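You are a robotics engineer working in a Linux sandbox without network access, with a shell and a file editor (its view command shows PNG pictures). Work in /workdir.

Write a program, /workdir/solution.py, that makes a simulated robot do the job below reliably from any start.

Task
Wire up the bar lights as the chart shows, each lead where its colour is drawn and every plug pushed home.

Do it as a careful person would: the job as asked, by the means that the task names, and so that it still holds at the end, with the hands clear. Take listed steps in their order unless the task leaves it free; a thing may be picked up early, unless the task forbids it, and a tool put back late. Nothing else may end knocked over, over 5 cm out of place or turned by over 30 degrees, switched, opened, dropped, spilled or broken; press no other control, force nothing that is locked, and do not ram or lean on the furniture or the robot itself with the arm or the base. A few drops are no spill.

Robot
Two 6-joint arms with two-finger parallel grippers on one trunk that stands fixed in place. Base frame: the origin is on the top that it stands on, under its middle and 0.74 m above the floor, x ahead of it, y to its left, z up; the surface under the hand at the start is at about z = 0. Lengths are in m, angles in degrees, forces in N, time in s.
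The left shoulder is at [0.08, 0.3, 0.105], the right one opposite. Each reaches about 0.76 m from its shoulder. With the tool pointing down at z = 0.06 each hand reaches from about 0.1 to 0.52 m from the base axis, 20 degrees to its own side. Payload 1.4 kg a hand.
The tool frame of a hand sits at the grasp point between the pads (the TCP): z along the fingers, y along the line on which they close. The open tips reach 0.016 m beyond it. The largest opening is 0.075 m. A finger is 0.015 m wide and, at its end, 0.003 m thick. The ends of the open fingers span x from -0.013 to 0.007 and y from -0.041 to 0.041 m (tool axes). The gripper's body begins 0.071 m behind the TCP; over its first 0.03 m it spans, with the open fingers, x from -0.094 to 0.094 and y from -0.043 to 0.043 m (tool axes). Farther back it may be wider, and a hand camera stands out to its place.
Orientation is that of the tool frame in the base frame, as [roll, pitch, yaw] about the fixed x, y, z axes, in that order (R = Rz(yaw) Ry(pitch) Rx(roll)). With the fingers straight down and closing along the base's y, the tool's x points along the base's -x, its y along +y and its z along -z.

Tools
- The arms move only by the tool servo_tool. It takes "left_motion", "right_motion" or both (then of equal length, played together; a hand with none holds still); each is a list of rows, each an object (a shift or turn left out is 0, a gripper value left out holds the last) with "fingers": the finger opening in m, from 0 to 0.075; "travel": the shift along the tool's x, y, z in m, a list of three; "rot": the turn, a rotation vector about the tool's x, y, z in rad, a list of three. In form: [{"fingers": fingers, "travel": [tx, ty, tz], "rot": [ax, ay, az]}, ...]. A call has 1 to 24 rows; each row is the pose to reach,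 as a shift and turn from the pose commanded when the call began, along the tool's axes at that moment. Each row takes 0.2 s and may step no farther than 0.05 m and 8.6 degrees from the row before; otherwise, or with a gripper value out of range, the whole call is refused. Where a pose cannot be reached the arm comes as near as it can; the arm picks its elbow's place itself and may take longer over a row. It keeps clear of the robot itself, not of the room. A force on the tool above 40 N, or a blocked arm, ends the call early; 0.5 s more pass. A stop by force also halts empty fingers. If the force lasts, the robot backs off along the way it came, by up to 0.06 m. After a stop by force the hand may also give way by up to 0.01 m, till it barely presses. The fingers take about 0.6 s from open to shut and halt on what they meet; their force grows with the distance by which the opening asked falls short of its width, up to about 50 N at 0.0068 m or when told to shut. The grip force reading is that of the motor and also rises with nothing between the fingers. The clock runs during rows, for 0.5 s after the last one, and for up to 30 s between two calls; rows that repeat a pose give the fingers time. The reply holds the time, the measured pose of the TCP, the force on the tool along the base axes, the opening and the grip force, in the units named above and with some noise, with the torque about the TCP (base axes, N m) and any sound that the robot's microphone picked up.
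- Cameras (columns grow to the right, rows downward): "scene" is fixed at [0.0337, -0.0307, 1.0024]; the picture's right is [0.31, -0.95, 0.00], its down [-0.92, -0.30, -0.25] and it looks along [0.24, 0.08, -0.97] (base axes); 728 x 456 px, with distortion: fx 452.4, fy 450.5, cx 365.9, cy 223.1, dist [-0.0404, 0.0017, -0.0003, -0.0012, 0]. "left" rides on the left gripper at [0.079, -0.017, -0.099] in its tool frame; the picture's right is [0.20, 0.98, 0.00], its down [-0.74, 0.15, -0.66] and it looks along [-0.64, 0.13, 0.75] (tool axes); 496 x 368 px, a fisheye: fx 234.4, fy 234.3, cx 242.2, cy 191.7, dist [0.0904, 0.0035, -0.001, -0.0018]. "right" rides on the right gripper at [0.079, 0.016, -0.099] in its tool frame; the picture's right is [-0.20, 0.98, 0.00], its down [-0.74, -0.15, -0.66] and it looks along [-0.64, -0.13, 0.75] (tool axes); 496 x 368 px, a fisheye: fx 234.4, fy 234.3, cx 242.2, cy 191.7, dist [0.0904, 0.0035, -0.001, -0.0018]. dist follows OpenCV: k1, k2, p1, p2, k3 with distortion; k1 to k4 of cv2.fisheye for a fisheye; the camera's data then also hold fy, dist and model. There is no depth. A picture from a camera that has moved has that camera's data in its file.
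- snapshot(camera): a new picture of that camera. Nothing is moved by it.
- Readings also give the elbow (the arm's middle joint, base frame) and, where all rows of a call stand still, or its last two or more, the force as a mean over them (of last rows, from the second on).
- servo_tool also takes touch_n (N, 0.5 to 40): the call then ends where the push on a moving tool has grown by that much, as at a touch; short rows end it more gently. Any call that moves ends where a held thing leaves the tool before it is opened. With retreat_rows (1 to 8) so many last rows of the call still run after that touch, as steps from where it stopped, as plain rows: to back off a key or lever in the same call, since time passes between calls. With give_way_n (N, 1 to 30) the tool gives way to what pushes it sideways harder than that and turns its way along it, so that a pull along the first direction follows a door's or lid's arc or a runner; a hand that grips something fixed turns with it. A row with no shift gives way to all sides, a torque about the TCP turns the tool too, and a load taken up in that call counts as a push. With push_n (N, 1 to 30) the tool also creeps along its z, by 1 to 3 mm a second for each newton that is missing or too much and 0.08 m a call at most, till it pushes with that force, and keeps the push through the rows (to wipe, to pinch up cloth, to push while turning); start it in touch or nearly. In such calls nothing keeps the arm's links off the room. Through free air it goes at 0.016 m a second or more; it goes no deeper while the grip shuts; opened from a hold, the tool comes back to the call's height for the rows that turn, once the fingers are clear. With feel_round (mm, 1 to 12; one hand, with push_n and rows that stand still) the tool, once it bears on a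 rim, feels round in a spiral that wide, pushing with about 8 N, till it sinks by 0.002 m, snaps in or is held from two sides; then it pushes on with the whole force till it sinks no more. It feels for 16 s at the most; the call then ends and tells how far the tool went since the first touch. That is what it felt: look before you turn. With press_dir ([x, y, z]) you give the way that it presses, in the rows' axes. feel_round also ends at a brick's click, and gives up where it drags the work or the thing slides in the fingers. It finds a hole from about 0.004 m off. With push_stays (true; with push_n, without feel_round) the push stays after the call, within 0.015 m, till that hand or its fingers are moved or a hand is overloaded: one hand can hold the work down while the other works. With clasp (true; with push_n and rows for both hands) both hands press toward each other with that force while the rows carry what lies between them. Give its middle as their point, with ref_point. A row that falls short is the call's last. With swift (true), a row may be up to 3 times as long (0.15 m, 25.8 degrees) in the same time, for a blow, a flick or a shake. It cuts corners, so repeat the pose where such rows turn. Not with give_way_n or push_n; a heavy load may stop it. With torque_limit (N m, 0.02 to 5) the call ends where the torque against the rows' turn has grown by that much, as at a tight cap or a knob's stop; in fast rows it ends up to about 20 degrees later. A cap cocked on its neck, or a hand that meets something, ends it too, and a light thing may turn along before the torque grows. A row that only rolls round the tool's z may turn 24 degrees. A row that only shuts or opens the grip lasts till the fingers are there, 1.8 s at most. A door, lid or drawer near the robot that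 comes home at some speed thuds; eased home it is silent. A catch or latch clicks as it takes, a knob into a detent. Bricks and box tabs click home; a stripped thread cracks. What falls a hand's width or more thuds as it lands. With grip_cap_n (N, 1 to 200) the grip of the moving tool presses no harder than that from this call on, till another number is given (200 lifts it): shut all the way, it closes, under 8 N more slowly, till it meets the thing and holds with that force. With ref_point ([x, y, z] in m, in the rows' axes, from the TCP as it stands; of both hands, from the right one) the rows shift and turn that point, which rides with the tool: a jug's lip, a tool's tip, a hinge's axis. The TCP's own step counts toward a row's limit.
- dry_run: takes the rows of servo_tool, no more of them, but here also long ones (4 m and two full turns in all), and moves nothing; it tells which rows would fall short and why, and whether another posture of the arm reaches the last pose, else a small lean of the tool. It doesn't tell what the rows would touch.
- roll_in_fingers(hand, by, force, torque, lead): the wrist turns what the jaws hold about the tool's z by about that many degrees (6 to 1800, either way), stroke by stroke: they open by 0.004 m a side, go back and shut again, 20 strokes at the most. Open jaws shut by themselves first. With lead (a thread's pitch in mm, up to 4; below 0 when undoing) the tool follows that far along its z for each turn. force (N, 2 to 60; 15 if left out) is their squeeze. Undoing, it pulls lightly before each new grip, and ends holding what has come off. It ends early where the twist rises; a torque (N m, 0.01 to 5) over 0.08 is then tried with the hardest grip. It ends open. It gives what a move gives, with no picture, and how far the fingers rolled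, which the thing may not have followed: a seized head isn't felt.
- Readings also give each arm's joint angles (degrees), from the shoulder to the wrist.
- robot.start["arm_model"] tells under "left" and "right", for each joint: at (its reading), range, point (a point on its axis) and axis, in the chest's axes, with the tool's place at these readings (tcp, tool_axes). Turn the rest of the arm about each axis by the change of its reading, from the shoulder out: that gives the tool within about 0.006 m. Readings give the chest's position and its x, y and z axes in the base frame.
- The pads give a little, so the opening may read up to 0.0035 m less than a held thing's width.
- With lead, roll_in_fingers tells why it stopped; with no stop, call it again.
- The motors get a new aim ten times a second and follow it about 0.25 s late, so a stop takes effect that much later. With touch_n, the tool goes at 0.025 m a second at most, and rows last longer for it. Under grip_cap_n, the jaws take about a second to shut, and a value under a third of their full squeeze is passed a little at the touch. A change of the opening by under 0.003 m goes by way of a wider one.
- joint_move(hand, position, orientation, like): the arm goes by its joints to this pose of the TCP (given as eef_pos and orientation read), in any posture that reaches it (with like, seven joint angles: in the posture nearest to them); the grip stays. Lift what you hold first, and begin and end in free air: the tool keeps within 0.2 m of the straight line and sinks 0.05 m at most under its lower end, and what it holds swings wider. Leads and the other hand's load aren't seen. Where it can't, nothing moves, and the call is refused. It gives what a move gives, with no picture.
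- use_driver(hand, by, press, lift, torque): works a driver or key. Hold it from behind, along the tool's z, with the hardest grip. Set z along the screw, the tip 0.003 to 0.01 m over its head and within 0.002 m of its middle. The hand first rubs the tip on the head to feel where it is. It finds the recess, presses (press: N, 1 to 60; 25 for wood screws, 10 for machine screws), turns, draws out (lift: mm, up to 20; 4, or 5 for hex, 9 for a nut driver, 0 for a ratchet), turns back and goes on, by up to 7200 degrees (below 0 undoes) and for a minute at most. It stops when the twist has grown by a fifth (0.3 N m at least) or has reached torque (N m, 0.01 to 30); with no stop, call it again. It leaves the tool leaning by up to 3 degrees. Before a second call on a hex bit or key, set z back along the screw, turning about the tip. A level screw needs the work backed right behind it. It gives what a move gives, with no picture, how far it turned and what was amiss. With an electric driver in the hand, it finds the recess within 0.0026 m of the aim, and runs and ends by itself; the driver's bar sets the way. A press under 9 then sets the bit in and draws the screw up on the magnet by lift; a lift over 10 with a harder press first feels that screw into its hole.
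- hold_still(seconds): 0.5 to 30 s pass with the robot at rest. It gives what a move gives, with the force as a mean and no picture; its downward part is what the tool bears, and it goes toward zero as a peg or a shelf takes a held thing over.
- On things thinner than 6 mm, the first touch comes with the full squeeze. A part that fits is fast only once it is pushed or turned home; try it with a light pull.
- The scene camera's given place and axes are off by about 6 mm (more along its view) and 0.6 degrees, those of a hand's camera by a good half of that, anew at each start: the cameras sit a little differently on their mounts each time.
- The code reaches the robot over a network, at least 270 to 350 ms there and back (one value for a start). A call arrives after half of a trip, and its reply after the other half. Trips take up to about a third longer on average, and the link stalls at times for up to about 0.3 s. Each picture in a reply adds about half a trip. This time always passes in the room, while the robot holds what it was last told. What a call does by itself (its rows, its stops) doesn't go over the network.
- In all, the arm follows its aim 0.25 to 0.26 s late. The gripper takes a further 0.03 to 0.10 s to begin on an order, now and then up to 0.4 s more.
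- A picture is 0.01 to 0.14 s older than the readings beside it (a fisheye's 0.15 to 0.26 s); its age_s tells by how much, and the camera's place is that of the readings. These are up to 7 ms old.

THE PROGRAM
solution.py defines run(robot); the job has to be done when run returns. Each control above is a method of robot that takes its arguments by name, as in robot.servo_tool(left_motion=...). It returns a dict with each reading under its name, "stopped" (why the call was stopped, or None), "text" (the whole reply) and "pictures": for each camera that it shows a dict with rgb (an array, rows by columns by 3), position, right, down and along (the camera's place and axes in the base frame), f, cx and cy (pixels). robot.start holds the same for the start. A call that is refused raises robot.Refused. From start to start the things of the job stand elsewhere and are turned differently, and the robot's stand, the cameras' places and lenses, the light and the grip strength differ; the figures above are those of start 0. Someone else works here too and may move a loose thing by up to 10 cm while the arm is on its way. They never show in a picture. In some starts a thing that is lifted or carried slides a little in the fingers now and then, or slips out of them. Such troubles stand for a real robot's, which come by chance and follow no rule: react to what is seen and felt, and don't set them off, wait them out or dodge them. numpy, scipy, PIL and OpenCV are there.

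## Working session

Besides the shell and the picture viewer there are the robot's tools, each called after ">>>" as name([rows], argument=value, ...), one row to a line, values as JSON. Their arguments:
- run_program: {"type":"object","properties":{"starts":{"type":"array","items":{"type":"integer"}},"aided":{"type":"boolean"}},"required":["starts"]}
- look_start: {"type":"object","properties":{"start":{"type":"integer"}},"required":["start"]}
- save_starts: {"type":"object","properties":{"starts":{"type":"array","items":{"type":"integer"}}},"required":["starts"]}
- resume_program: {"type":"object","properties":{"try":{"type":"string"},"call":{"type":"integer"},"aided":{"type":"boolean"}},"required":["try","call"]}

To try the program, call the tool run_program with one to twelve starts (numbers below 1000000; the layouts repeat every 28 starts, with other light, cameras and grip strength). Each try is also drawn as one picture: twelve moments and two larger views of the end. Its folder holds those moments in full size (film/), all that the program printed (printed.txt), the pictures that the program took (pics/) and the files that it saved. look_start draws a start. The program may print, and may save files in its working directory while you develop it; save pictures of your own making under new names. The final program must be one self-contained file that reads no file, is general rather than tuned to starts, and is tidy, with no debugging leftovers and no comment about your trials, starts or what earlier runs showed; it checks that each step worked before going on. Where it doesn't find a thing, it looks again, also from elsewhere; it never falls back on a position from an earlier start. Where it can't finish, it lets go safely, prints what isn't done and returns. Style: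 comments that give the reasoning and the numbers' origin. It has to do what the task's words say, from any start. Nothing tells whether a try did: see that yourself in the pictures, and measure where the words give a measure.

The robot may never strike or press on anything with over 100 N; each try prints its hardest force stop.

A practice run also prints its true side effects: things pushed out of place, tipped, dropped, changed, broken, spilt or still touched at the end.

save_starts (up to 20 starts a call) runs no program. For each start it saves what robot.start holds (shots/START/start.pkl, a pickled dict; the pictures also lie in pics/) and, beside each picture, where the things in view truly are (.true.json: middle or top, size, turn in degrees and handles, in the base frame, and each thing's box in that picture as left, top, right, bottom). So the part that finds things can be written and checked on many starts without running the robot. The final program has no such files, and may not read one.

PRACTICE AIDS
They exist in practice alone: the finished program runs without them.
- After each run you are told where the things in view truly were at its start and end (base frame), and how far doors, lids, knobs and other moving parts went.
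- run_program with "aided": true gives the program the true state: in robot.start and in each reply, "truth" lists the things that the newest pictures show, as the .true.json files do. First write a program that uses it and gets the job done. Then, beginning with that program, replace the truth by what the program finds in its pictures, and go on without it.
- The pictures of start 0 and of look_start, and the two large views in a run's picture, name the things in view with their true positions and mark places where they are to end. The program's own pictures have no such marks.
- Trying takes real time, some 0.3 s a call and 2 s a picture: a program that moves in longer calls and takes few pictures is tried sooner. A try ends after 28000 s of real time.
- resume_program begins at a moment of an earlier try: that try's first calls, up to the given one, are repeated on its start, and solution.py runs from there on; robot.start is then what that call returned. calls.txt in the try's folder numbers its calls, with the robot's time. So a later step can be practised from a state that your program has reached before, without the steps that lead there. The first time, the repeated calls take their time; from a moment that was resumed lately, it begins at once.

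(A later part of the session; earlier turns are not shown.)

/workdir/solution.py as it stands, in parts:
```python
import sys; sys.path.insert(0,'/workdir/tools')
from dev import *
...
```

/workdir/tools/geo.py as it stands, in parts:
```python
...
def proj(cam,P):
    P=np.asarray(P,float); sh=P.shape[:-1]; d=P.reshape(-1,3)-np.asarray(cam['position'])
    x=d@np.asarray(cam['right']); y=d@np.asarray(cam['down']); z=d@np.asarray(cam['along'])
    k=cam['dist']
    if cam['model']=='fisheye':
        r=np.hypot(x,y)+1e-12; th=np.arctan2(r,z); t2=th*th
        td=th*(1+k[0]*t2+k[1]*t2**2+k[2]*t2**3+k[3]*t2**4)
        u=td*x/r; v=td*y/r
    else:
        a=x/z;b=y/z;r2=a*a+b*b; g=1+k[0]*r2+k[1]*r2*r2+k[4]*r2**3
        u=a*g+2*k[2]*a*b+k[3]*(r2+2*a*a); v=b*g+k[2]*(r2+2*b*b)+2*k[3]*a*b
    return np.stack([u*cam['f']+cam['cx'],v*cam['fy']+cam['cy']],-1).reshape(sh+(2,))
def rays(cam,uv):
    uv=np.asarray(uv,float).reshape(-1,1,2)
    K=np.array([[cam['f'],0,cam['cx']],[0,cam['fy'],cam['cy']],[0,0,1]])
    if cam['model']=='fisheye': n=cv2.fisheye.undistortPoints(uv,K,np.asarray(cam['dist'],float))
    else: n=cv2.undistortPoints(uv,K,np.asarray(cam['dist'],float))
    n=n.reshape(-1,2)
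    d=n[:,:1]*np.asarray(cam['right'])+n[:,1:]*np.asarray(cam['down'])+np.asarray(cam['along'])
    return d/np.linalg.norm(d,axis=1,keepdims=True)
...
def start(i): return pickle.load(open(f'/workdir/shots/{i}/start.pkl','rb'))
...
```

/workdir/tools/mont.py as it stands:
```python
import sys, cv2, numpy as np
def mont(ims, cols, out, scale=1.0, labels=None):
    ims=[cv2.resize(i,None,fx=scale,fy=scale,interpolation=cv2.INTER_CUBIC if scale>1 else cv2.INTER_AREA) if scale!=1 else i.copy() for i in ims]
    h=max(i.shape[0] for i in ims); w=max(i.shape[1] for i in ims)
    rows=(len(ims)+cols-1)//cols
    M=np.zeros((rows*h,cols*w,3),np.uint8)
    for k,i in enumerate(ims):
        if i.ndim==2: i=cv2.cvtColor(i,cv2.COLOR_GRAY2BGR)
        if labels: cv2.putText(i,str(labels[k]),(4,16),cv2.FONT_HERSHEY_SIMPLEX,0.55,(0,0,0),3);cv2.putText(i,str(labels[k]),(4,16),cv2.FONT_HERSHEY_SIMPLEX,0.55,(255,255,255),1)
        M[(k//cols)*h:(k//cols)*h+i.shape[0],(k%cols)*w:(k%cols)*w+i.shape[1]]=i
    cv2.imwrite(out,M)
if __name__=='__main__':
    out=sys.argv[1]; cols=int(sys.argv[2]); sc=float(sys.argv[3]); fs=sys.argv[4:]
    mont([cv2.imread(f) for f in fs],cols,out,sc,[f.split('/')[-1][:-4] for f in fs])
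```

View /workdir/v/a.png

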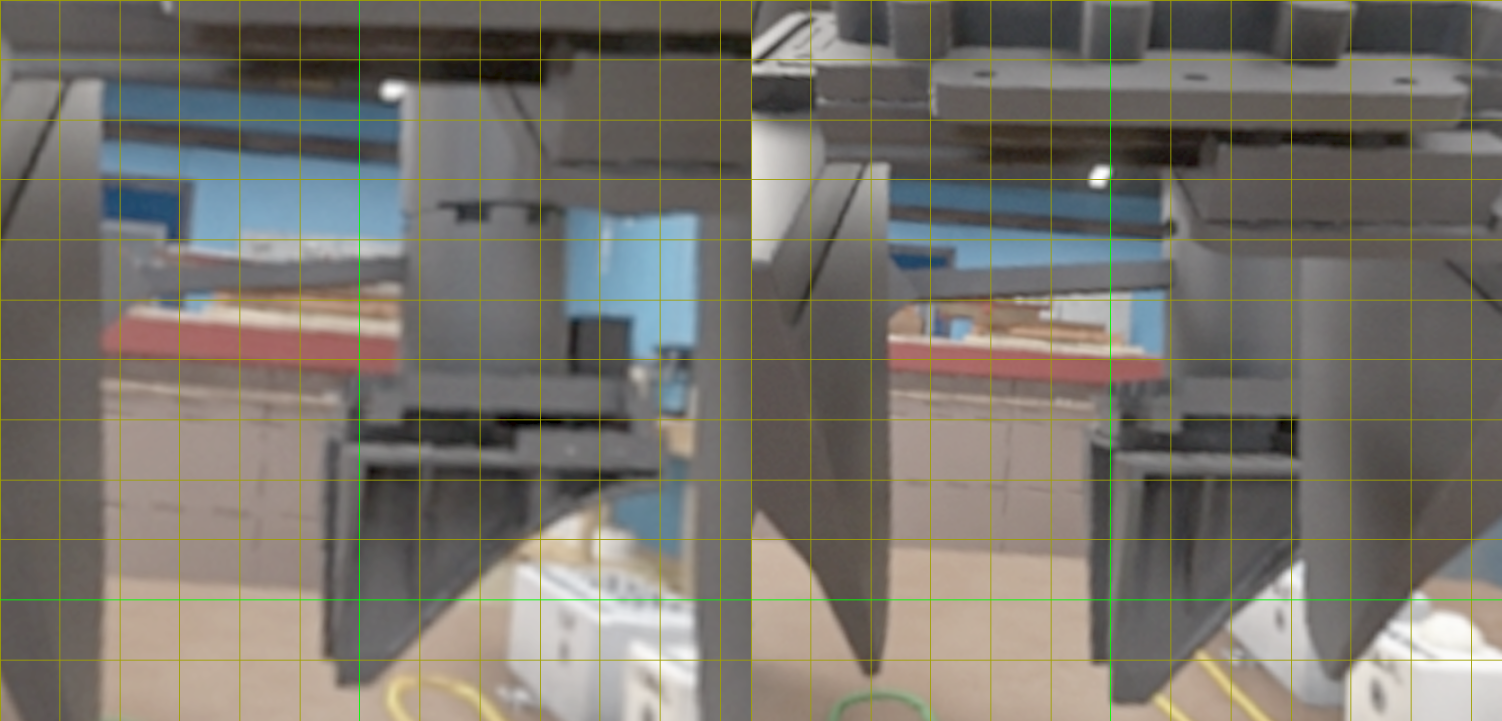

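```bash
cd /workdir; cat > tools/sfm.py <<'E'
import sys; sys.path.insert(0,'/workdir/tools')
from geo import *; from kin import *; import pickle
from scipy.optimize import least_squares
from scipy.sparse import lil_matrix
def camR(c):
    u,_,v=np.linalg.svd(np.array([c['right'],c['down'],c['along']]).T); return u@v
def setcam(c,p,R):
    c=dict(c); c['position']=p; c['right'],c['down'],c['along']=R.T; return c
def tri(Ps,Ds):
    A=np.zeros((3,3));b=np.zeros(3)
    for p,d in zip(Ps,Ds):
        M=np.eye(3)-np.outer(d,d); A+=M; b+=M@p
    return np.linalg.solve(A+1e-9*np.eye(3),b)
def sfm(L):
    sift=cv2.SIFT_create(1500,contrastThreshold=0.02)
    masks={}
    for h in ('left','right'):
        st=np.array([cv2.cvtColor(l['pic']['rgb'],cv2.COLOR_RGB2GRAY) for l in L if l['cam']==h])
        m=(np.percentile(st,90,axis=0)<110)&(st.std(0)<22)
        m=cv2.morphologyEx(m.astype(np.uint8),cv2.MORPH_OPEN,np.ones((7,7)))
        masks[h]=(1-cv2.dilate(m,np.ones((21,21))))*255
    F=[]
    for l in L:
        g=cv2.cvtColor(l['pic']['rgb'],cv2.COLOR_RGB2GRAY)
        k,d=sift.detectAndCompute(g,masks.get(l['cam'])); uv=np.array([x.pt for x in k])-0.25
        F.append((uv,d,rays(l['pic'],uv)@camR(l['pic'])))
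    par={}
    def find(a):
        while par.setdefault(a,a)!=a: a=par[a]
        return a
    bf=cv2.BFMatcher()
    for i in range(len(L)):
        for j in range(i+1,len(L)):
            ms=[a for a,b in bf.knnMatch(F[i][1],F[j][1],k=2) if a.distance<0.7*b.distance]
            if len(ms)<20: continue
            a=F[i][2][[m.queryIdx for m in ms]]; b=F[j][2][[m.trainIdx for m in ms]]
            E,ok=cv2.findEssentialMat(a[:,:2]/a[:,2:],b[:,:2]/b[:,2:],np.eye(3),cv2.RANSAC,0.999,0.005)
            if ok is None or ok.sum()<18: continue
            for m,o in zip(ms,ok.ravel()):
                if o: par[find((i,m.queryIdx))]=find((j,m.trainIdx))
    T={}
    for a in list(par): T.setdefault(find(a),[]).append(a)
    T=[t for t in T.values() if len(t)>=4 and len(set(i for i,_ in t))==len(t)]
    return [[(i,F[i][0][k]) for i,k in t] for t in T]
def ba(L,T,fixed=None,iters=30,init=None):
    # points as inverse-depth-free XYZ; Schur-less sparse LM
    import scipy.sparse as sp, scipy.sparse.linalg as sl
    P0=np.array([l['pic']['position'] for l in L]); R0=np.array([camR(l['pic']) for l in L])
    P,R=(P0.copy(),R0.copy()) if init is None else (init[0].copy(),init[1].copy())
    ci=np.array([i for t in T for i,_ in t]); pi=np.array([k for k,t in enumerate(T) for _ in t])
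    b=np.array([rays(L[i]['pic'],u)[0]@R0[i] for t in T for i,u in t]); fo=np.array([L[i]['pic']['f'] for i in ci])
    X=[]
    for k in range(len(T)):
        s=pi==k; d=np.einsum('nij,nj->ni',R[ci[s]],b[s]); x=tri(P[ci[s]],d)
        if (((x-P[ci[s]])*d).sum(1)<0.08).any() or np.linalg.norm(x)>4: x=P[ci[s]].mean(0)+d.mean(0)*1.5
        X.append(x)
    X=np.array(X); n=len(L); fixed=fixed or {}
    for k,v in fixed.items(): X[k]=v[0]
    for it in range(iters):
        v=X[pi]-P[ci]; r=np.linalg.norm(v,axis=1); u=v/r[:,None]; d=np.einsum('nij,nj->ni',R[ci],b)
        e=(u-d)*fo[:,None]; en=np.linalg.norm(e,axis=1); s=max(0.6,8*0.7**it); w=1/np.sqrt(1+(en/s)**2)/0.4
        M=(np.eye(3)-u[:,:,None]*u[:,None,:])/r[:,None,None]
        Sk=np.zeros((len(d),3,3)); Sk[:,0,1]=-d[:,2];Sk[:,0,2]=d[:,1];Sk[:,1,0]=d[:,2];Sk[:,1,2]=-d[:,0];Sk[:,2,0]=-d[:,1];Sk[:,2,1]=d[:,0]
        B=np.concatenate([-M,Sk,M],2)*(fo*w)[:,None,None]
        cols=np.concatenate([6*ci[:,None]+np.arange(6),6*n+3*pi[:,None]+np.arange(3)],1)
        rows=np.arange(3*len(d)).reshape(-1,3)
        Jm=sp.csr_matrix((B.ravel(),(np.repeat(rows[:,:,None],9,2).ravel(),np.repeat(cols[:,None,:],3,1).ravel())),shape=(3*len(d),6*n+3*len(X)))
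        pw=np.r_[np.tile([1/0.03]*3+[1/0.2]*3,n),np.full(3*len(X),1/0.7)]**2
        pe=np.r_[np.concatenate([np.r_[P[i]-P0[i],lg(R[i]@R0[i].T)] for i in range(n)]),np.zeros(3*len(X))]
        for k,(x,sg) in fixed.items(): pw[6*n+3*k:6*n+3*k+3]=1/np.asarray(sg)**2; pe[6*n+3*k:6*n+3*k+3]=X[k]-x
        dx=sl.spsolve((Jm.T@Jm+sp.diags(pw)).tocsc(),-(Jm.T@(e*w[:,None]).ravel()+pw*pe))
        for i in range(n): P[i]+=dx[6*i:6*i+3]; R[i]=rv(dx[6*i+3:6*i+6])@R[i]
        dX=dx[6*n:].reshape(-1,3); X+=dX*np.minimum(1,0.3/(np.linalg.norm(dX,axis=1)+1e-9))[:,None]
    return P,R,X,en,ci,pi
E
cat > /tmp/a.py <<'E'
import sys; sys.path.insert(0,'/workdir/tools')
from sfm import *
for run in ('005_start0','005_start1'):
    L=pickle.load(open(f'runs/{run}/log.pkl','rb'))['log'][:34]
    T=sfm(L); P,R,X,en,ci,pi=ba(L,T)
    print(len(T),np.median(en),(en<1.5).mean())
    pickle.dump((T,P,R,X),open(f'/tmp/{run}.pkl','wb'))
    np.set_printoptions(precision=1,suppress=True)
    for i,l in enumerate(L):
        if run[-1]=='0' or i%4==0: print(i,(ci==i).sum(),np.median(en[ci==i]).round(2),(P[i]-l['pic']['position'])*1000,np.degrees(lg(R[i]@camR(l['pic']).T)))
E
time python3 /tmp/a.py
```

```text
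942 0.22217320360383044 0.9323534324369467
0 204 0.23 [ 3.2 -8.   3.6] [-2.1  0.4  1.5]
1 240 0.23 [  1.4 -10.5   4.1] [-2.9  0.6  1.4]
2 260 0.27 [ -1.7 -11.4   3. ] [-3.1  1.   1.5]
3 244 0.23 [ -3.8 -10.6   1.4] [-3.   1.6  1.5]
4 131 0.21 [-2.9 -9.3 -1.1] [-1.7  1.6  1.8]
5 113 0.22 [-1.3 -8.5 -1.8] [-1.2  1.1  1.9]
6 128 0.23 [ 3.7 -9.8  0.1] [-1.3  0.5  1.8]
7 231 0.18 [-2.2 -7.9  1.5] [-2.7  1.5  1.6]
8 245 0.22 [ -1.9 -11.5   0.2] [-2.7  0.8  1.4]
9 219 0.23 [  0.6 -10.7   0.1] [-2.4  0.5  1.6]
10 198 0.22 [ 1.8 -9.2 -0.3] [-2.   0.4  1.6]
11 155 0.27 [-1.1 -9.7  1.9] [-2.   0.4  1.5]
12 145 0.22 [ -3.1 -10.5   2.9] [-2.7  0.5  1.5]
13 166 0.24 [ -4.5 -10.5   1.6] [-2.8  0.9  1.6]
14 147 0.2 [ -5.6 -10.3   0.6] [-2.8  1.   1.6]
15 67 0.19 [-6.1 -7.   3.2] [-2.7  1.7  1.5]
16 207 0.26 [ 3.2 -8.3  3.7] [-2.   0.4  1.5]
17 182 0.17 [5.5 4.7 1.8] [-0.1 -1.6 -1.8]
18 231 0.24 [ 4.5 10.2  2.2] [ 1.9 -1.5 -1.7]
19 308 0.22 [ 3.  12.9  1.5] [ 2.9 -0.9 -1.8]
20 212 0.23 [-0.4 15.2  0.5] [ 3.1 -0.4 -1.9]
21 115 0.2 [-6.3 16.3 -5.2] [ 2.  -1.1 -1.6]
22 73 0.18 [-8.2 13.3 -6.2] [ 1.  -1.6 -1.4]
23 93 0.2 [  3.5   8.8 -10.5] [ 0.6 -1.7 -1.1]
24 253 0.19 [ 1.5  9.1 -0.5] [ 2.2 -0.8 -1.9]
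25 231 0.23 [ 2.  11.4 -2.4] [ 2.  -1.3 -1.6]
26 190 0.25 [ 3.5  8.5 -2.5] [ 1.  -1.6 -1.7]
27 165 0.18 [ 3.7  5.2 -2.9] [-0.3 -1.5 -1.8]
28 103 0.22 [ 1.2  5.2 -1.3] [-0.3 -1.5 -1.8]
29 112 0.23 [ 0.3  9.2 -0.7] [ 1.5 -1.5 -1.8]
30 162 0.25 [-0.5 10.1 -1.1] [ 2.3 -1.2 -1.8]
31 165 0.21 [-1.1 10.5 -1.3] [ 2.6 -1.  -1.7]
32 136 0.22 [-2.2  8.7  2. ] [ 2.6 -0.4 -1.9]
33 156 0.22 [4.8 4.4 1.6] [-0.1 -1.6 -1.8]
660 0.20993376262015712 0.9363267376966007
0 135 0.19 [ 5.7 -9.2 -3.5] [-0.6  2.2  0.6]
4 41 0.26 [ 1.  -0.9 -2. ] [3.  1.3 0.7]
8 190 0.22 [ 6.2  5.6 -1.5] [2.4 1.8 0.6]
12 103 0.2 [7.9 2.5 0.5] [1.6 2.  0.7]
16 145 0.2 [ 5.4 -9.1 -2.8] [-0.5  2.2  0.6]
20 116 0.21 [-5.8 -6.1 -2.3] [-1.8 -1.   2.7]
24 156 0.17 [-9.1 -6.7  0.4] [-1.1 -1.4  2.9]
28 61 0.21 [-5.8  1.8  5.5] [ 0.1 -1.9  3.1]
32 73 0.16 [ -5.7 -10.3  -1. ] [-1.6 -1.5  2.8]
real	0m59.035s
user	1m7.826s
sys	0m1.386s
```

```bash
cd /workdir; cat > /tmp/b.py <<'E'
import sys; sys.path.insert(0,'/workdir/tools')
from sfm import *
np.set_printoptions(precision=2,suppress=True,linewidth=200)
for run in ('005_start0','005_start1'):
  D=pickle.load(open(f'runs/{run}/log.pkl','rb')); L=D['log'][:34]
  T,P,R,X=pickle.load(open(f'/tmp/{run}.pkl','rb'))
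  A={h:Arm(D['start'],h) for h in ('left','right')}
  pre=[]
  for l in L:
    h=l['cam']; q=np.radians(l['read'][h+'_joint angles'])[J]; p,Rt,Jm,Pj=A[h].fk(q,True)
    ax=Jm[3:].T; c=np.array(l['pic']['position'])
    Jc=np.vstack([np.cross(ax,c-Pj).T,ax.T])
    # gravity torques
    ms=[(1.0,(Pj[1]+Pj[2])/2,2),(1.0,(Pj[2]+Pj[3])/2,3),(0.4,Pj[3],3),(0.4,Pj[4],4),(0.9,Pj[5],6)]
    tau=np.array([sum(ax[j]@np.cross(x-Pj[j],[0,0,-9.8*m]) for m,x,k in ms if k>j) for j in range(6)])
    pre.append((h,q,Rt,Jc,tau,c,camR(l['pic']),p))
  for mode in ('off','off+mount','off+mount+comp','off+mount+comp+gain'):
    def res(z,show=False):
        out=[]
        for i,(h,q,Rt,Jc,tau,c,Rc,p) in enumerate(pre):
            w=z[7:31] if h=='left' else z[31:55]
            dq=w[:6].copy()
            if 'comp' in mode: dq+=w[12:18]*tau
            if 'gain' in mode: dq+=w[18:24]*(q-A[h].q0)
            d=Jc@dq
            if 'mount' in mode: d=d+np.r_[Rt@w[6:9],Rt@w[9:12]]
            Rg=rv(z[3:6]); pp=(Rg@(P[i]-[.3,0,0]))*(1+z[6])+[.3,0,0]+z[:3]; RR=Rg@R[i]
            out.append(np.r_[(c+d[:3]-pp)*1000,np.degrees(lg(rv(d[3:])@Rc@RR.T))*4])
        if show: return np.array(out)
        pr=np.r_[np.zeros(7),np.tile(np.r_[[1/0.06]*6,[1/0.003]*3,[1/0.007]*3,[1/0.02]*6,[1/0.05]*6],2)]
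        return np.r_[np.ravel(out),z*pr*0.7]
    s=least_squares(res,np.zeros(55)); e=res(s.x,True); e[:,3:]/=4
    print(run,mode,'rms',np.sqrt((e**2).mean(0)),'sim',s.x[:3]*1000,np.degrees(s.x[3:6]),round(s.x[6],4))
    for w in (s.x[7:31],s.x[31:55]): print('    off',np.degrees(w[:6]),'mount',w[6:9]*1000,np.degrees(w[9:12]),'comp',np.degrees(w[12:18]) if 'comp' in mode else '','gain',w[18:24]*100 if 'gain' in mode else '')
E
python3 /tmp/b.py
```

```text
005_start0 off rms [1.65 1.12 0.93 0.16 0.15 0.13] sim [15.3   1.89 -4.89] [ 0.08 -1.78  0.61] 0.0134
    off [-0.44  0.63  0.   -2.17 -0.65  2.28] mount [0. 0. 0.] [-0. -0. -0.] comp  gain 
    off [ 0.29  0.81  0.09 -4.34  0.76  1.25] mount [0. 0. 0.] [0. 0. 0.] comp  gain 
005_start0 off+mount rms [0.39 0.51 0.44 0.1  0.09 0.14] sim [14.87  6.1  -1.31] [ 0.07 -1.68  1.15] 0.0097
    off [-0.79  0.55  0.26 -2.23 -0.39  2.45] mount [-0.08  1.81 -4.53] [ 0.26  0.02 -0.09] comp  gain 
    off [ 1.11  0.32  0.47 -4.3   0.8   1.51] mount [-6.42  1.26  0.67] [ 0.15  0.25 -0.06] comp  gain 
005_start0 off+mount+comp rms [0.39 0.5  0.38 0.08 0.08 0.13] sim [14.19  6.17 -1.7 ] [ 0.09 -1.75  1.16] 0.0082
    off [-0.66 -0.04  0.3  -2.52 -0.22  2.57] mount [-0.27  1.71 -3.99] [ 0.33  0.03 -0.09] comp [-0.    0.05  0.05  0.33  0.17 -0.  ] gain 
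    off [ 1.23 -0.15  0.59 -4.58  0.93  1.62] mount [-6.54  1.34  1.34] [ 0.08  0.21 -0.07] comp [-0.    0.03  0.03  0.36  0.58  0.  ] gain 
005_start0 off+mount+comp+gain rms [0.27 0.42 0.36 0.07 0.08 0.13] sim [14.22  6.44 -0.34] [ 0.14 -1.77  1.13] 0.0061
    off [-0.62 -0.71  0.96 -2.55 -0.12  2.53] mount [-0.56  1.33 -4.72] [ 0.4   0.03 -0.07] comp [ 0.    0.1  -0.03  0.14  0.06 -0.  ] gain [-0.21 -1.43 -0.93 -0.72 -0.21  0.  ]
    off [ 1.29 -0.2   0.32 -4.48  0.98  1.66] mount [-7.05  1.73  1.15] [ 0.03  0.1  -0.09] comp [0.   0.03 0.08 0.16 0.01 0.  ] gain [-0.2  -0.28 -0.42 -0.59 -0.79  0.21]
005_start1 off rms [2.16 1.42 1.03 0.16 0.15 0.1 ] sim [ -9.04  10.39 -12.08] [0.06 2.88 2.4 ] 0.0352
    off [-3.15  1.18  0.66  3.36 -0.64  0.23] mount [-0. -0.  0.] [-0. -0.  0.] comp  gain 
    off [ 1.4   1.53 -1.08  0.61 -2.27 -3.39] mount [0. 0. 0.] [0. 0. 0.] comp  gain 
005_start1 off+mount rms [0.39 0.59 0.5  0.12 0.14 0.07] sim [ -7.8    5.89 -11.1 ] [0.1  2.75 1.81] 0.0285
    off [-2.2   0.56  0.9   3.99 -0.77  0.57] mount [-7.1  -1.59  6.59] [-0.33 -0.37  0.08] comp  gain 
    off [ 1.13  1.18 -0.34  0.31 -2.24 -3.07] mount [-0.84 -2.32 -1.03] [ 0.09 -0.22  0.02] comp  gain 
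005_start1 off+mount+comp rms [0.41 0.5  0.32 0.09 0.08 0.07] sim [ -8.71   5.85 -11.14] [0.09 2.58 1.81] 0.0262
    off [-1.99 -0.43  0.68  3.71 -0.52  0.76] mount [-7.62 -1.76  7.19] [-0.24 -0.41  0.09] comp [ 0.    0.08  0.12  0.27  0.93 -0.  ] gain 
    off [ 1.35  0.15 -0.37  0.03 -1.98 -2.9 ] mount [-1.38 -2.17 -0.68] [-0.   -0.2   0.02] comp [-0.    0.08  0.09  0.14  0.14  0.  ] gain 
005_start1 off+mount+comp+gain rms [0.34 0.49 0.32 0.09 0.07 0.07] sim [ -8.67   6.02 -10.58] [0.11 2.58 1.8 ] 0.0248
    off [-1.95  0.02  0.79  3.78 -0.43  0.74] mount [-7.97 -2.01  7.07] [-0.19 -0.53  0.1 ] comp [ 0.    0.03  0.12  0.24 -0.01  0.  ] gain [-0.19  0.3  -0.55 -0.29 -1.24  0.14]
    off [ 1.42 -0.81 -0.05 -0.02 -1.97 -2.86] mount [-1.61 -1.99 -0.92] [-0.01 -0.22  0.01] comp [0.   0.18 0.05 0.1  0.05 0.  ] gain [-0.2  -1.53 -0.19 -0.2  -0.2   0.01]
```

```bash
mkdir -p /workdir/src; cd /workdir; cat > src/a_geom.py <<'E'
import cv2
import numpy as np
from scipy import ndimage
from scipy.spatial.transform import Rotation

# ------------------------------------------------------------------ geometry

X, Y, Z = np.eye(3)
FINGERS_DOWN = np.diag([-1.0, 1.0, -1.0])


def unit(v):
    return v / np.linalg.norm(v, axis=-1, keepdims=True)


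def turn(vector):
    """Rotation matrix of a rotation vector."""
    return cv2.Rodrigues(np.asarray(vector, float))[0]


def turn_of(matrix):
    return Rotation.from_matrix(matrix).as_rotvec()


def nearest_rotation(matrix):
    u, _, v = np.linalg.svd(matrix)
    return u @ v


def wrap(degrees):
    return (degrees + 180.0) % 360.0 - 180.0


def heading_of(v):
    return float(np.degrees(np.arctan2(v[1], v[0])))


def along_heading(degrees):
    return np.array([np.cos(np.radians(degrees)), np.sin(np.radians(degrees)), 0.0])


def attitude(heading=0.0, lean=0.0, roll=0.0):
    """Tool axes for a level plug that points along `heading`: the fingertips lead the wrist by
    `lean` along the plug, and the hand is rolled about the plug (tips to its left for roll > 0)."""
    h, l, r = np.radians([heading, lean, roll])
    return turn(h * Z) @ turn(r * X) @ turn(-l * Y) @ FINGERS_DOWN


class View:
    """One picture, with the camera's lens model and its best known pose."""

    def __init__(self, picture):
        self.rgb = picture['rgb']
        self.focal = np.array([picture['f'], picture.get('fy', picture['f'])])
        self.centre = np.array([picture['cx'], picture['cy']])
        self.dist = np.asarray(picture['dist'], float)
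        self.fisheye = picture['model'] == 'fisheye'
        self.p = np.asarray(picture['position'], float)
        self.R = nearest_rotation(np.array([picture[k] for k in ('right', 'down', 'along')]).T)

    def pixels(self, points):
        x, y, z = np.moveaxis((np.asarray(points) - self.p) @ self.R, -1, 0)
        k = self.dist
        if self.fisheye:
            r = np.hypot(x, y) + 1e-12
            t = np.minimum(np.arctan2(r, z), 1.5)
            gain = t * (1 + t**2 * (k[0] + t**2 * (k[1] + t**2 * (k[2] + t**2 * k[3])))) / r
            u, v = gain * x, gain * y
        else:
            a, b = x / np.maximum(z, 1e-3), y / np.maximum(z, 1e-3)
            r2 = np.minimum(a * a + b * b, 4.0)
            gain = 1 + r2 * (k[0] + r2 * (k[1] + r2 * k[4]))
            u = a * gain + 2 * k[2] * a * b + k[3] * (r2 + 2 * a * a)
            v = b * gain + 2 * k[3] * a * b + k[2] * (r2 + 2 * b * b)
        return np.stack([u, v], -1) * self.focal + self.centre

    def bearings(self, pixels):
        """Unit directions of pixels in the camera's own axes."""
        flat = ((np.asarray(pixels, float) - self.centre) / self.focal).reshape(-1, 1, 2)
        undistort = cv2.fisheye.undistortPoints if self.fisheye else cv2.undistortPoints
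        flat = undistort(flat, np.eye(3), self.dist).reshape(-1, 2)
        return unit(np.c_[flat, np.ones(len(flat))])

    def on_plane(self, pixels, axis, value):
        """Where the pixels' rays meet the plane on which coordinate `axis` equals `value`."""
        rays = self.bearings(pixels) @ self.R.T
        return self.p + rays * ((value - self.p[axis]) / rays[:, axis])[:, None]

    def sample(self, image, points):
        """The image's values at a 2-D array of points in space; 0 outside the picture."""
        at = self.pixels(points).astype(np.float32)
        return cv2.remap(image, at[..., 0], at[..., 1], cv2.INTER_LINEAR)


class Chain:
    """Forward and inverse kinematics of one arm, from robot.start['arm_model']."""

    JOINTS = [0, 1, 3, 4, 5, 6]          # the model's third entry is no joint on these arms

    def __init__(self, model, chest):
        self.rest = np.radians(model['at'])[self.JOINTS]
        self.low, self.high = np.radians(model['range'])[self.JOINTS].T
        self.points = np.array(model['point'])[self.JOINTS] + chest
        self.axes = unit(np.array(model['axis'])[self.JOINTS])
        self.tcp = np.array(model['tcp']) + chest
        self.tool = nearest_rotation(np.array(model['tool_axes']).T)

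    def forward(self, q):
        """TCP, tool axes, and every joint's axis and point."""
        R, t = np.eye(3), np.zeros(3)
        axes, points = np.empty((6, 3)), np.empty((6, 3))
        for i in range(6):
            axes[i], points[i] = R @ self.axes[i], R @ self.points[i] + t
            R = R @ turn(self.axes[i] * (q[i] - self.rest[i]))
            t = points[i] - R @ self.points[i]
        return R @ self.tcp + t, R @ self.tool, axes, points

    def inverse(self, p, R, q):
        """Joint angles near q for a pose, and what they miss it by (m, with 1 rad as 0.2 m)."""
        for _ in range(30):
            at, axes_at, axes, points = self.forward(q)
            miss = np.r_[p - at, 0.2 * cv2.Rodrigues(R @ axes_at.T)[0].ravel()]
            if np.linalg.norm(miss) < 5e-5:
                break
            J = np.vstack([np.cross(axes, at - points).T, 0.2 * axes.T])
            step = J.T @ np.linalg.solve(J @ J.T + 1e-4 * np.eye(6), miss)
            q = np.clip(q + step * min(1.0, 0.4 / np.abs(step).max()), self.low, self.high)
        return q, float(np.linalg.norm(miss))

E
cat > src/c_calib.py <<'E'

# ------------------------------------------------------------------ self-calibration

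def feature_tracks(views):
    """Corners of the room, the devices and the chart, each followed through three or more views."""
    sift, matcher = cv2.SIFT_create(1200, contrastThreshold=0.02), cv2.BFMatcher()
    found = []
    for view in views:
        grey = cv2.cvtColor(view.rgb, cv2.COLOR_RGB2GRAY)
        keys, words = sift.detectAndCompute(grey, view.hand.open_view(view.gap).astype(np.uint8))
        # OpenCV's SIFT reports places a quarter pixel too far right and down.
        found.append((view.bearings(np.array([k.pt for k in keys]) - 0.25), words))
    parent = {}

    def root(a):
        while parent.setdefault(a, a) != a:
            a = parent[a]
        return a

    for i, (rays_i, words_i) in enumerate(found):
        for j, (rays_j, words_j) in enumerate(found[:i]):
            pairs = np.array([(m.queryIdx, m.trainIdx)
                              for m, n in matcher.knnMatch(words_i, words_j, k=2)
                              if m.distance < 0.7 * n.distance])
            if len(pairs) < 15:
                continue
            a, b = rays_i[pairs[:, 0]], rays_j[pairs[:, 1]]
            _, good = cv2.findEssentialMat(a[:, :2] / a[:, 2:], b[:, :2] / b[:, 2:], np.eye(3),
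                                           cv2.RANSAC, 0.99, 0.005, 200)
            if good is not None and good.sum() >= 14:
                for m, n in pairs[good.ravel() > 0]:
                    parent[root((i, m))] = root((j, n))
    groups = {}
    for member in list(parent):
        groups.setdefault(root(member), []).append(member)
    return [[(i, found[i][0][k]) for i, k in group] for group in groups.values()
            if len(group) >= 3 and len({i for i, _ in group}) == len(group)]


def crossing(origins, rays):
    """The point nearest to several rays."""
    across = np.eye(3) - rays[:, :, None] * rays[:, None, :]
    return np.linalg.solve(across.sum(0) + 1e-9 * np.eye(3), np.einsum('nij,nj->i', across, origins))


def calibrate(hands, views):
    """Bundle adjustment of both arms' errors (see Hand.errors) and of the tracked points.
    Returns the share of sightings that the result explains within a pixel."""
    tracks = feature_tracks(views)
    if len(tracks) < 60:
        return 0.0
    of_view = np.array([i for track in tracks for i, _ in track])
    of_point = np.array([k for k, track in enumerate(tracks) for _ in track])
    bearing = np.array([ray for track in tracks for _, ray in track])
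    size = len(ERROR_SPREAD)
    prior = np.tile(ERROR_SPREAD, len(hands)) ** -2.0
    points = None
    for step in range(25):
        effect = np.zeros((len(views), 6, size * len(hands)))
        for i, view in enumerate(views):
            first = size * hands.index(view.hand)
            effect[i, :, first:first + size] = view.hand.place(view)
        origin = np.array([v.p for v in views])[of_view]
        ray = np.einsum('nij,nj->ni', np.array([v.R for v in views])[of_view], bearing)
        if points is None:
            points = np.empty((len(tracks), 3))
            for k in range(len(tracks)):
                o, d = origin[of_point == k], ray[of_point == k]
                points[k] = crossing(o, d)
                if ((points[k] - o) * d).sum(1).min() < 0.08 or np.linalg.norm(points[k]) > 4:
                    points[k] = o.mean(0) + 1.5 * d.mean(0)      # too little parallax: far away
        reach = np.linalg.norm(points[of_point] - origin, axis=1)
        seen = (points[of_point] - origin) / reach[:, None]
        miss = (seen - ray) * views[0].focal[0]
        off = np.linalg.norm(miss, axis=1)
        # Outliers fade out as the tolerance shrinks from 20 px (5 degrees) to under one.
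        weight = 1.0 / (1 + (off / max(0.7, 20 * 0.7**step)) ** 2)
        by_point = (np.eye(3) - seen[:, :, None] * seen[:, None, :]) / reach[:, None, None]
        by_turn = np.cross(np.eye(3), ray[:, None, :])
        A = views[0].focal[0] * np.concatenate([-by_point, by_turn], 2) @ effect[of_view]
        B = views[0].focal[0] * by_point
        At, Bt = (weight[:, None, None] * M.transpose(0, 2, 1) for M in (A, B))
        V = np.tile(2.0 * np.eye(3), (len(tracks), 1, 1))       # damps points without parallax
        W, g = np.zeros((len(tracks), A.shape[2], 3)), np.zeros((len(tracks), 3))
        np.add.at(V, of_point, Bt @ B)
        np.add.at(W, of_point, At @ B)
        np.add.at(g, of_point, np.einsum('nij,nj->ni', Bt, miss))
        V = np.linalg.inv(V)
        errors = np.concatenate([hand.errors for hand in hands])
        normal = (At @ A).sum(0) + np.diag(prior) - (W @ V @ W.transpose(0, 2, 1)).sum(0)
        slope = (np.einsum('nij,nj->i', At, miss) + prior * errors
                 - np.einsum('nij,nj->i', W @ V, g))
        change = -np.linalg.solve(normal, slope)
        shift = -np.einsum('nij,nj->ni', V, g + change @ W)
        points += shift * np.minimum(1, 0.3 / (np.linalg.norm(shift, axis=1) + 1e-9))[:, None]
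        for hand, part in zip(hands, np.split(errors + change, len(hands))):
            hand.errors = part
    for view in views:
        view.hand.place(view)
    return float((off < 1.0).mean())

E
cat > src/b_hand.py <<'E'

# ------------------------------------------------------------------ the hands

# What is calibrated for each arm, with the spread expected of it: six joint offsets (the readings
# are said to be 2 to 6 degrees off), the camera's shift and turn on its mount (about 3 mm, more
# along its view, and 0.3 degrees), and how far three joints sag (rad for each m of lever).
ERROR_SPREAD = np.array([0.05] * 6 + [0.004] * 3 + [0.006] * 3 + [0.03] * 3)


class Hand:
    """One arm. Poses are true poses in the base frame unless they are named `read`."""

    def __init__(self, robot, name):
        self.robot, self.name = robot, name
        self.side = 1 if name == 'left' else -1
        self.chain = Chain(robot.start['arm_model'][name], np.array(robot.start['chest position']))
        self.errors = np.zeros(len(ERROR_SPREAD))
        self.take(robot.start)
        first = View(robot.start['pictures'][name])
        self.mount_p = self.read_R.T @ (first.p - self.read_p)
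        self.mount_R = self.read_R.T @ first.R
        self.lens = first

    def take(self, reply):
        """Keep this arm's readings from a reply."""
        def value(key):
            return reply[f'{self.name}_{key}']
        self.reply = reply
        self.read_p = np.array(value('eef_pos'))
        self.read_R = Rotation.from_euler('xyz', value('orientation'), degrees=True).as_matrix()
        self.q = np.radians(value('joint angles'))[Chain.JOINTS]
        self.gap = value('finger_gap')
        self.force = np.array(value('force'))

    def levers(self, q):
        """Levers of the hand's weight about shoulder, elbow and wrist."""
        _, _, axes, points = self.chain.forward(q)
        return np.cross(points[5] - points[1:4], -Z) @ axes[1]

    def offsets(self, q):
        return self.errors[:6] + np.r_[0, self.errors[12:] * self.levers(q), 0, 0]

    def correction(self, q):
        """The rigid motion (R, t) that takes a read pose at these joint angles to the true one."""
        read_p, read_R, _, _ = self.chain.forward(q)
        p, R, _, _ = self.chain.forward(q + self.offsets(q))
        R = R @ read_R.T
        return R, p - R @ read_p

    @property
    def pose(self):
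        R, t = self.correction(self.q)
        return R @ self.read_p + t, R @ self.read_R

    def place(self, view):
        """Give a view its calibrated pose. Returns how that pose (shift, turn) depends on the errors."""
        R, t = self.correction(view.q)
        view.tool_R = R @ view.read_R @ self.mount_R.T
        nominal = R @ view.read_p + t
        view.tool_p = nominal - view.tool_R @ self.mount_p
        view.p = nominal + view.tool_R @ self.errors[6:9]
        view.R = view.tool_R @ turn(self.errors[9:12]) @ self.mount_R
        _, _, axes, points = self.chain.forward(view.q + self.offsets(view.q))
        joints = np.vstack([np.cross(axes, view.p - points).T, axes.T])
        return np.hstack([joints, np.kron(np.eye(2), view.tool_R), joints[:, 1:4] * self.levers(view.q)])

    def look(self):
        view = View(self.robot.snapshot(camera=self.name)['pictures'][self.name])
        return self.adopt(view)

    def adopt(self, view):
        view.hand, view.q, view.gap = self, self.q, self.gap
        view.read_p, view.read_R = view.p, view.R
        self.place(view)
        return view

    def open_view(self, gap, margin=10):
        """The part of this hand's pictures that its own gripper and the lens's rim leave free."""
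        lens = self.lens
        lens.p = self.mount_p + self.errors[6:9]
        lens.R = turn(self.errors[9:12]) @ self.mount_R
        blocked = np.zeros(lens.rgb.shape[:2], np.uint8)
        solids = [FINGER * [1, s, 1] + [0, s * gap / 2, 0] for s in (1, -1)] + [PALM]
        for solid in solids:
            edges = (solid[:, None, None] + (solid[None, :, None] - solid[:, None, None])
                     * np.linspace(0, 1, 6)[:, None]).reshape(-1, 3)
            cv2.fillConvexPoly(blocked, cv2.convexHull(lens.pixels(edges).round().astype(np.int32)), 1)
        rows, columns = np.indices(blocked.shape)
        blocked[np.hypot(columns - lens.centre[0], rows - lens.centre[1]) > 270] = 1
        return ndimage.distance_transform_edt(blocked == 0) > margin

E
cat > src/0_const.py <<'E'
FINGER = np.array([[0.007, 0, 0.016], [-0.008, 0, 0.016], [0.007, 0.003, 0.016], [-0.008, 0.003, 0.016],
                   [0.007, 0, -0.056], [0.007, 0.036, -0.042], [0.007, 0.02, -0.056], [-0.063, 0, -0.042], [-0.063,0,-0.056]])
PALM = np.array([[x, y, z] for x in (0.004, -0.09) for y in (-0.052, 0.052) for z in (-0.056, -0.25)])
E
cat > tools/load.py <<'E'
import sys; sys.path.insert(0,'/workdir/tools')
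import glob, pickle, json, types, os
import numpy as np, cv2
from mont import mont
def build(files):
    m=types.ModuleType('S'); exec(compile(''.join(open(f).read() for f in files),'S','exec'),m.__dict__); return m
class FakeRobot:
    def __init__(s,start): s.start=start
np.set_printoptions(precision=4,suppress=True,linewidth=200)
E
cat > /tmp/c.py <<'E'
import sys; sys.path.insert(0,'/workdir/tools')
from load import *; import time
S=build(['src/a_geom.py','src/0_const.py','src/b_hand.py','src/c_calib.py'])
ims=[]
for run in ('005_start0','005_start1'):
  D=pickle.load(open(f'runs/{run}/log.pkl','rb')); L=D['log'][:34]
  for sub in (range(17),[0,2,4,6,7,11,15]):
    rb=FakeRobot(D['start']); H=[S.Hand(rb,'left'),S.Hand(rb,'right')]
    V=[]
    for i,l in enumerate(L):
        h=H[l['cam']=='right']; h.take(l['read']); V.append(h.adopt(S.View(l['pic'])))
    t=time.time(); print(run,S.calibrate(H,[v for i,v in enumerate(V) if i%17 in sub]),time.time()-t)
    for h in H: print('  ',np.degrees(h.errors[:6]).round(2),(h.errors[6:9]*1000).round(1),np.degrees(h.errors[9:12]).round(2),h.errors[12:].round(4))
    if len(sub)==17: pickle.dump([h.errors for h in H],open(f'/tmp/err_{run}.pkl','wb'))
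  tr=json.load(open(f'shots/{run[-1]}/pics/000_scene.true.json'))['things']
  for i in (6,17+4):
    v=V[i]; v.hand.place(v); im=cv2.resize(v.rgb[...,::-1],None,fx=2,fy=2,interpolation=cv2.INTER_CUBIC)
    m=cv2.resize(v.hand.open_view(v.gap,0).astype(np.uint8),None,fx=2,fy=2)
    cv2.drawContours(im,cv2.findContours(m,cv2.RETR_LIST,cv2.CHAIN_APPROX_NONE)[0],-1,(0,255,255),1)
    for t in tr:
        if 'plug' in t['name']: cv2.circle(im,tuple((v.pixels(np.array(t['centre']))*2+0.5).round().astype(int)),3,(255,0,255),-1)
    ims.append(im[::-1,::-1])
mont(ims,2,'v/a.png',0.9)
E
python3 /tmp/c.py
```

```text
005_start0 0.8382769695824674 25.264457941055298
   [-0.68  0.21  0.12 -2.35 -0.14  2.67] [-0.9  0.6 -7.6] [0.22 0.   0.02] [0.0223 0.0079 0.0074]
   [ 1.14 -0.58  0.9  -4.64  1.09  1.49] [-7.6  1.3 -0.7] [0.16 0.34 0.01] [0.0268 0.0049 0.0018]
005_start0 0.8761638733705773 4.228233098983765
   [-1.02  0.48 -0.84 -1.98 -0.17  2.22] [ 0.6 -0.1 -6.1] [ 0.29  0.02 -0.02] [0.0256 0.0133 0.0086]
   [ 0.85 -0.09  0.19 -4.26  1.04  1.27] [-6.8  0.7  0. ] [ 0.14  0.25 -0.02] [ 0.0215 -0.0005  0.0061]
005_start1 0.8483680287843742 15.666471481323242
   [-1.99 -1.15  1.67  3.32 -0.65  0.66] [-10.   -4.1   4.3] [-0.39 -0.16  0.08] [0.0466 0.0197 0.0173]
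   [ 1.08 -0.09  0.62  0.05 -2.2  -2.9 ] [-1.8 -1.9 -4.5] [ 0.11 -0.24 -0.07] [ 0.0392 -0.0114  0.0012]
005_start1 0.9052969502407705 3.473334550857544
   [-1.99 -0.62  1.16  3.43 -0.47  0.41] [-8.8 -4.5  4.5] [-0.21 -0.14  0.07] [0.0432 0.0193 0.0126]
   [ 0.84 -0.13  0.66 -0.12 -2.26 -2.95] [-1.6 -1.6 -3.9] [ 0.13 -0.26 -0.03] [0.0356 0.0025 0.006 ]
```

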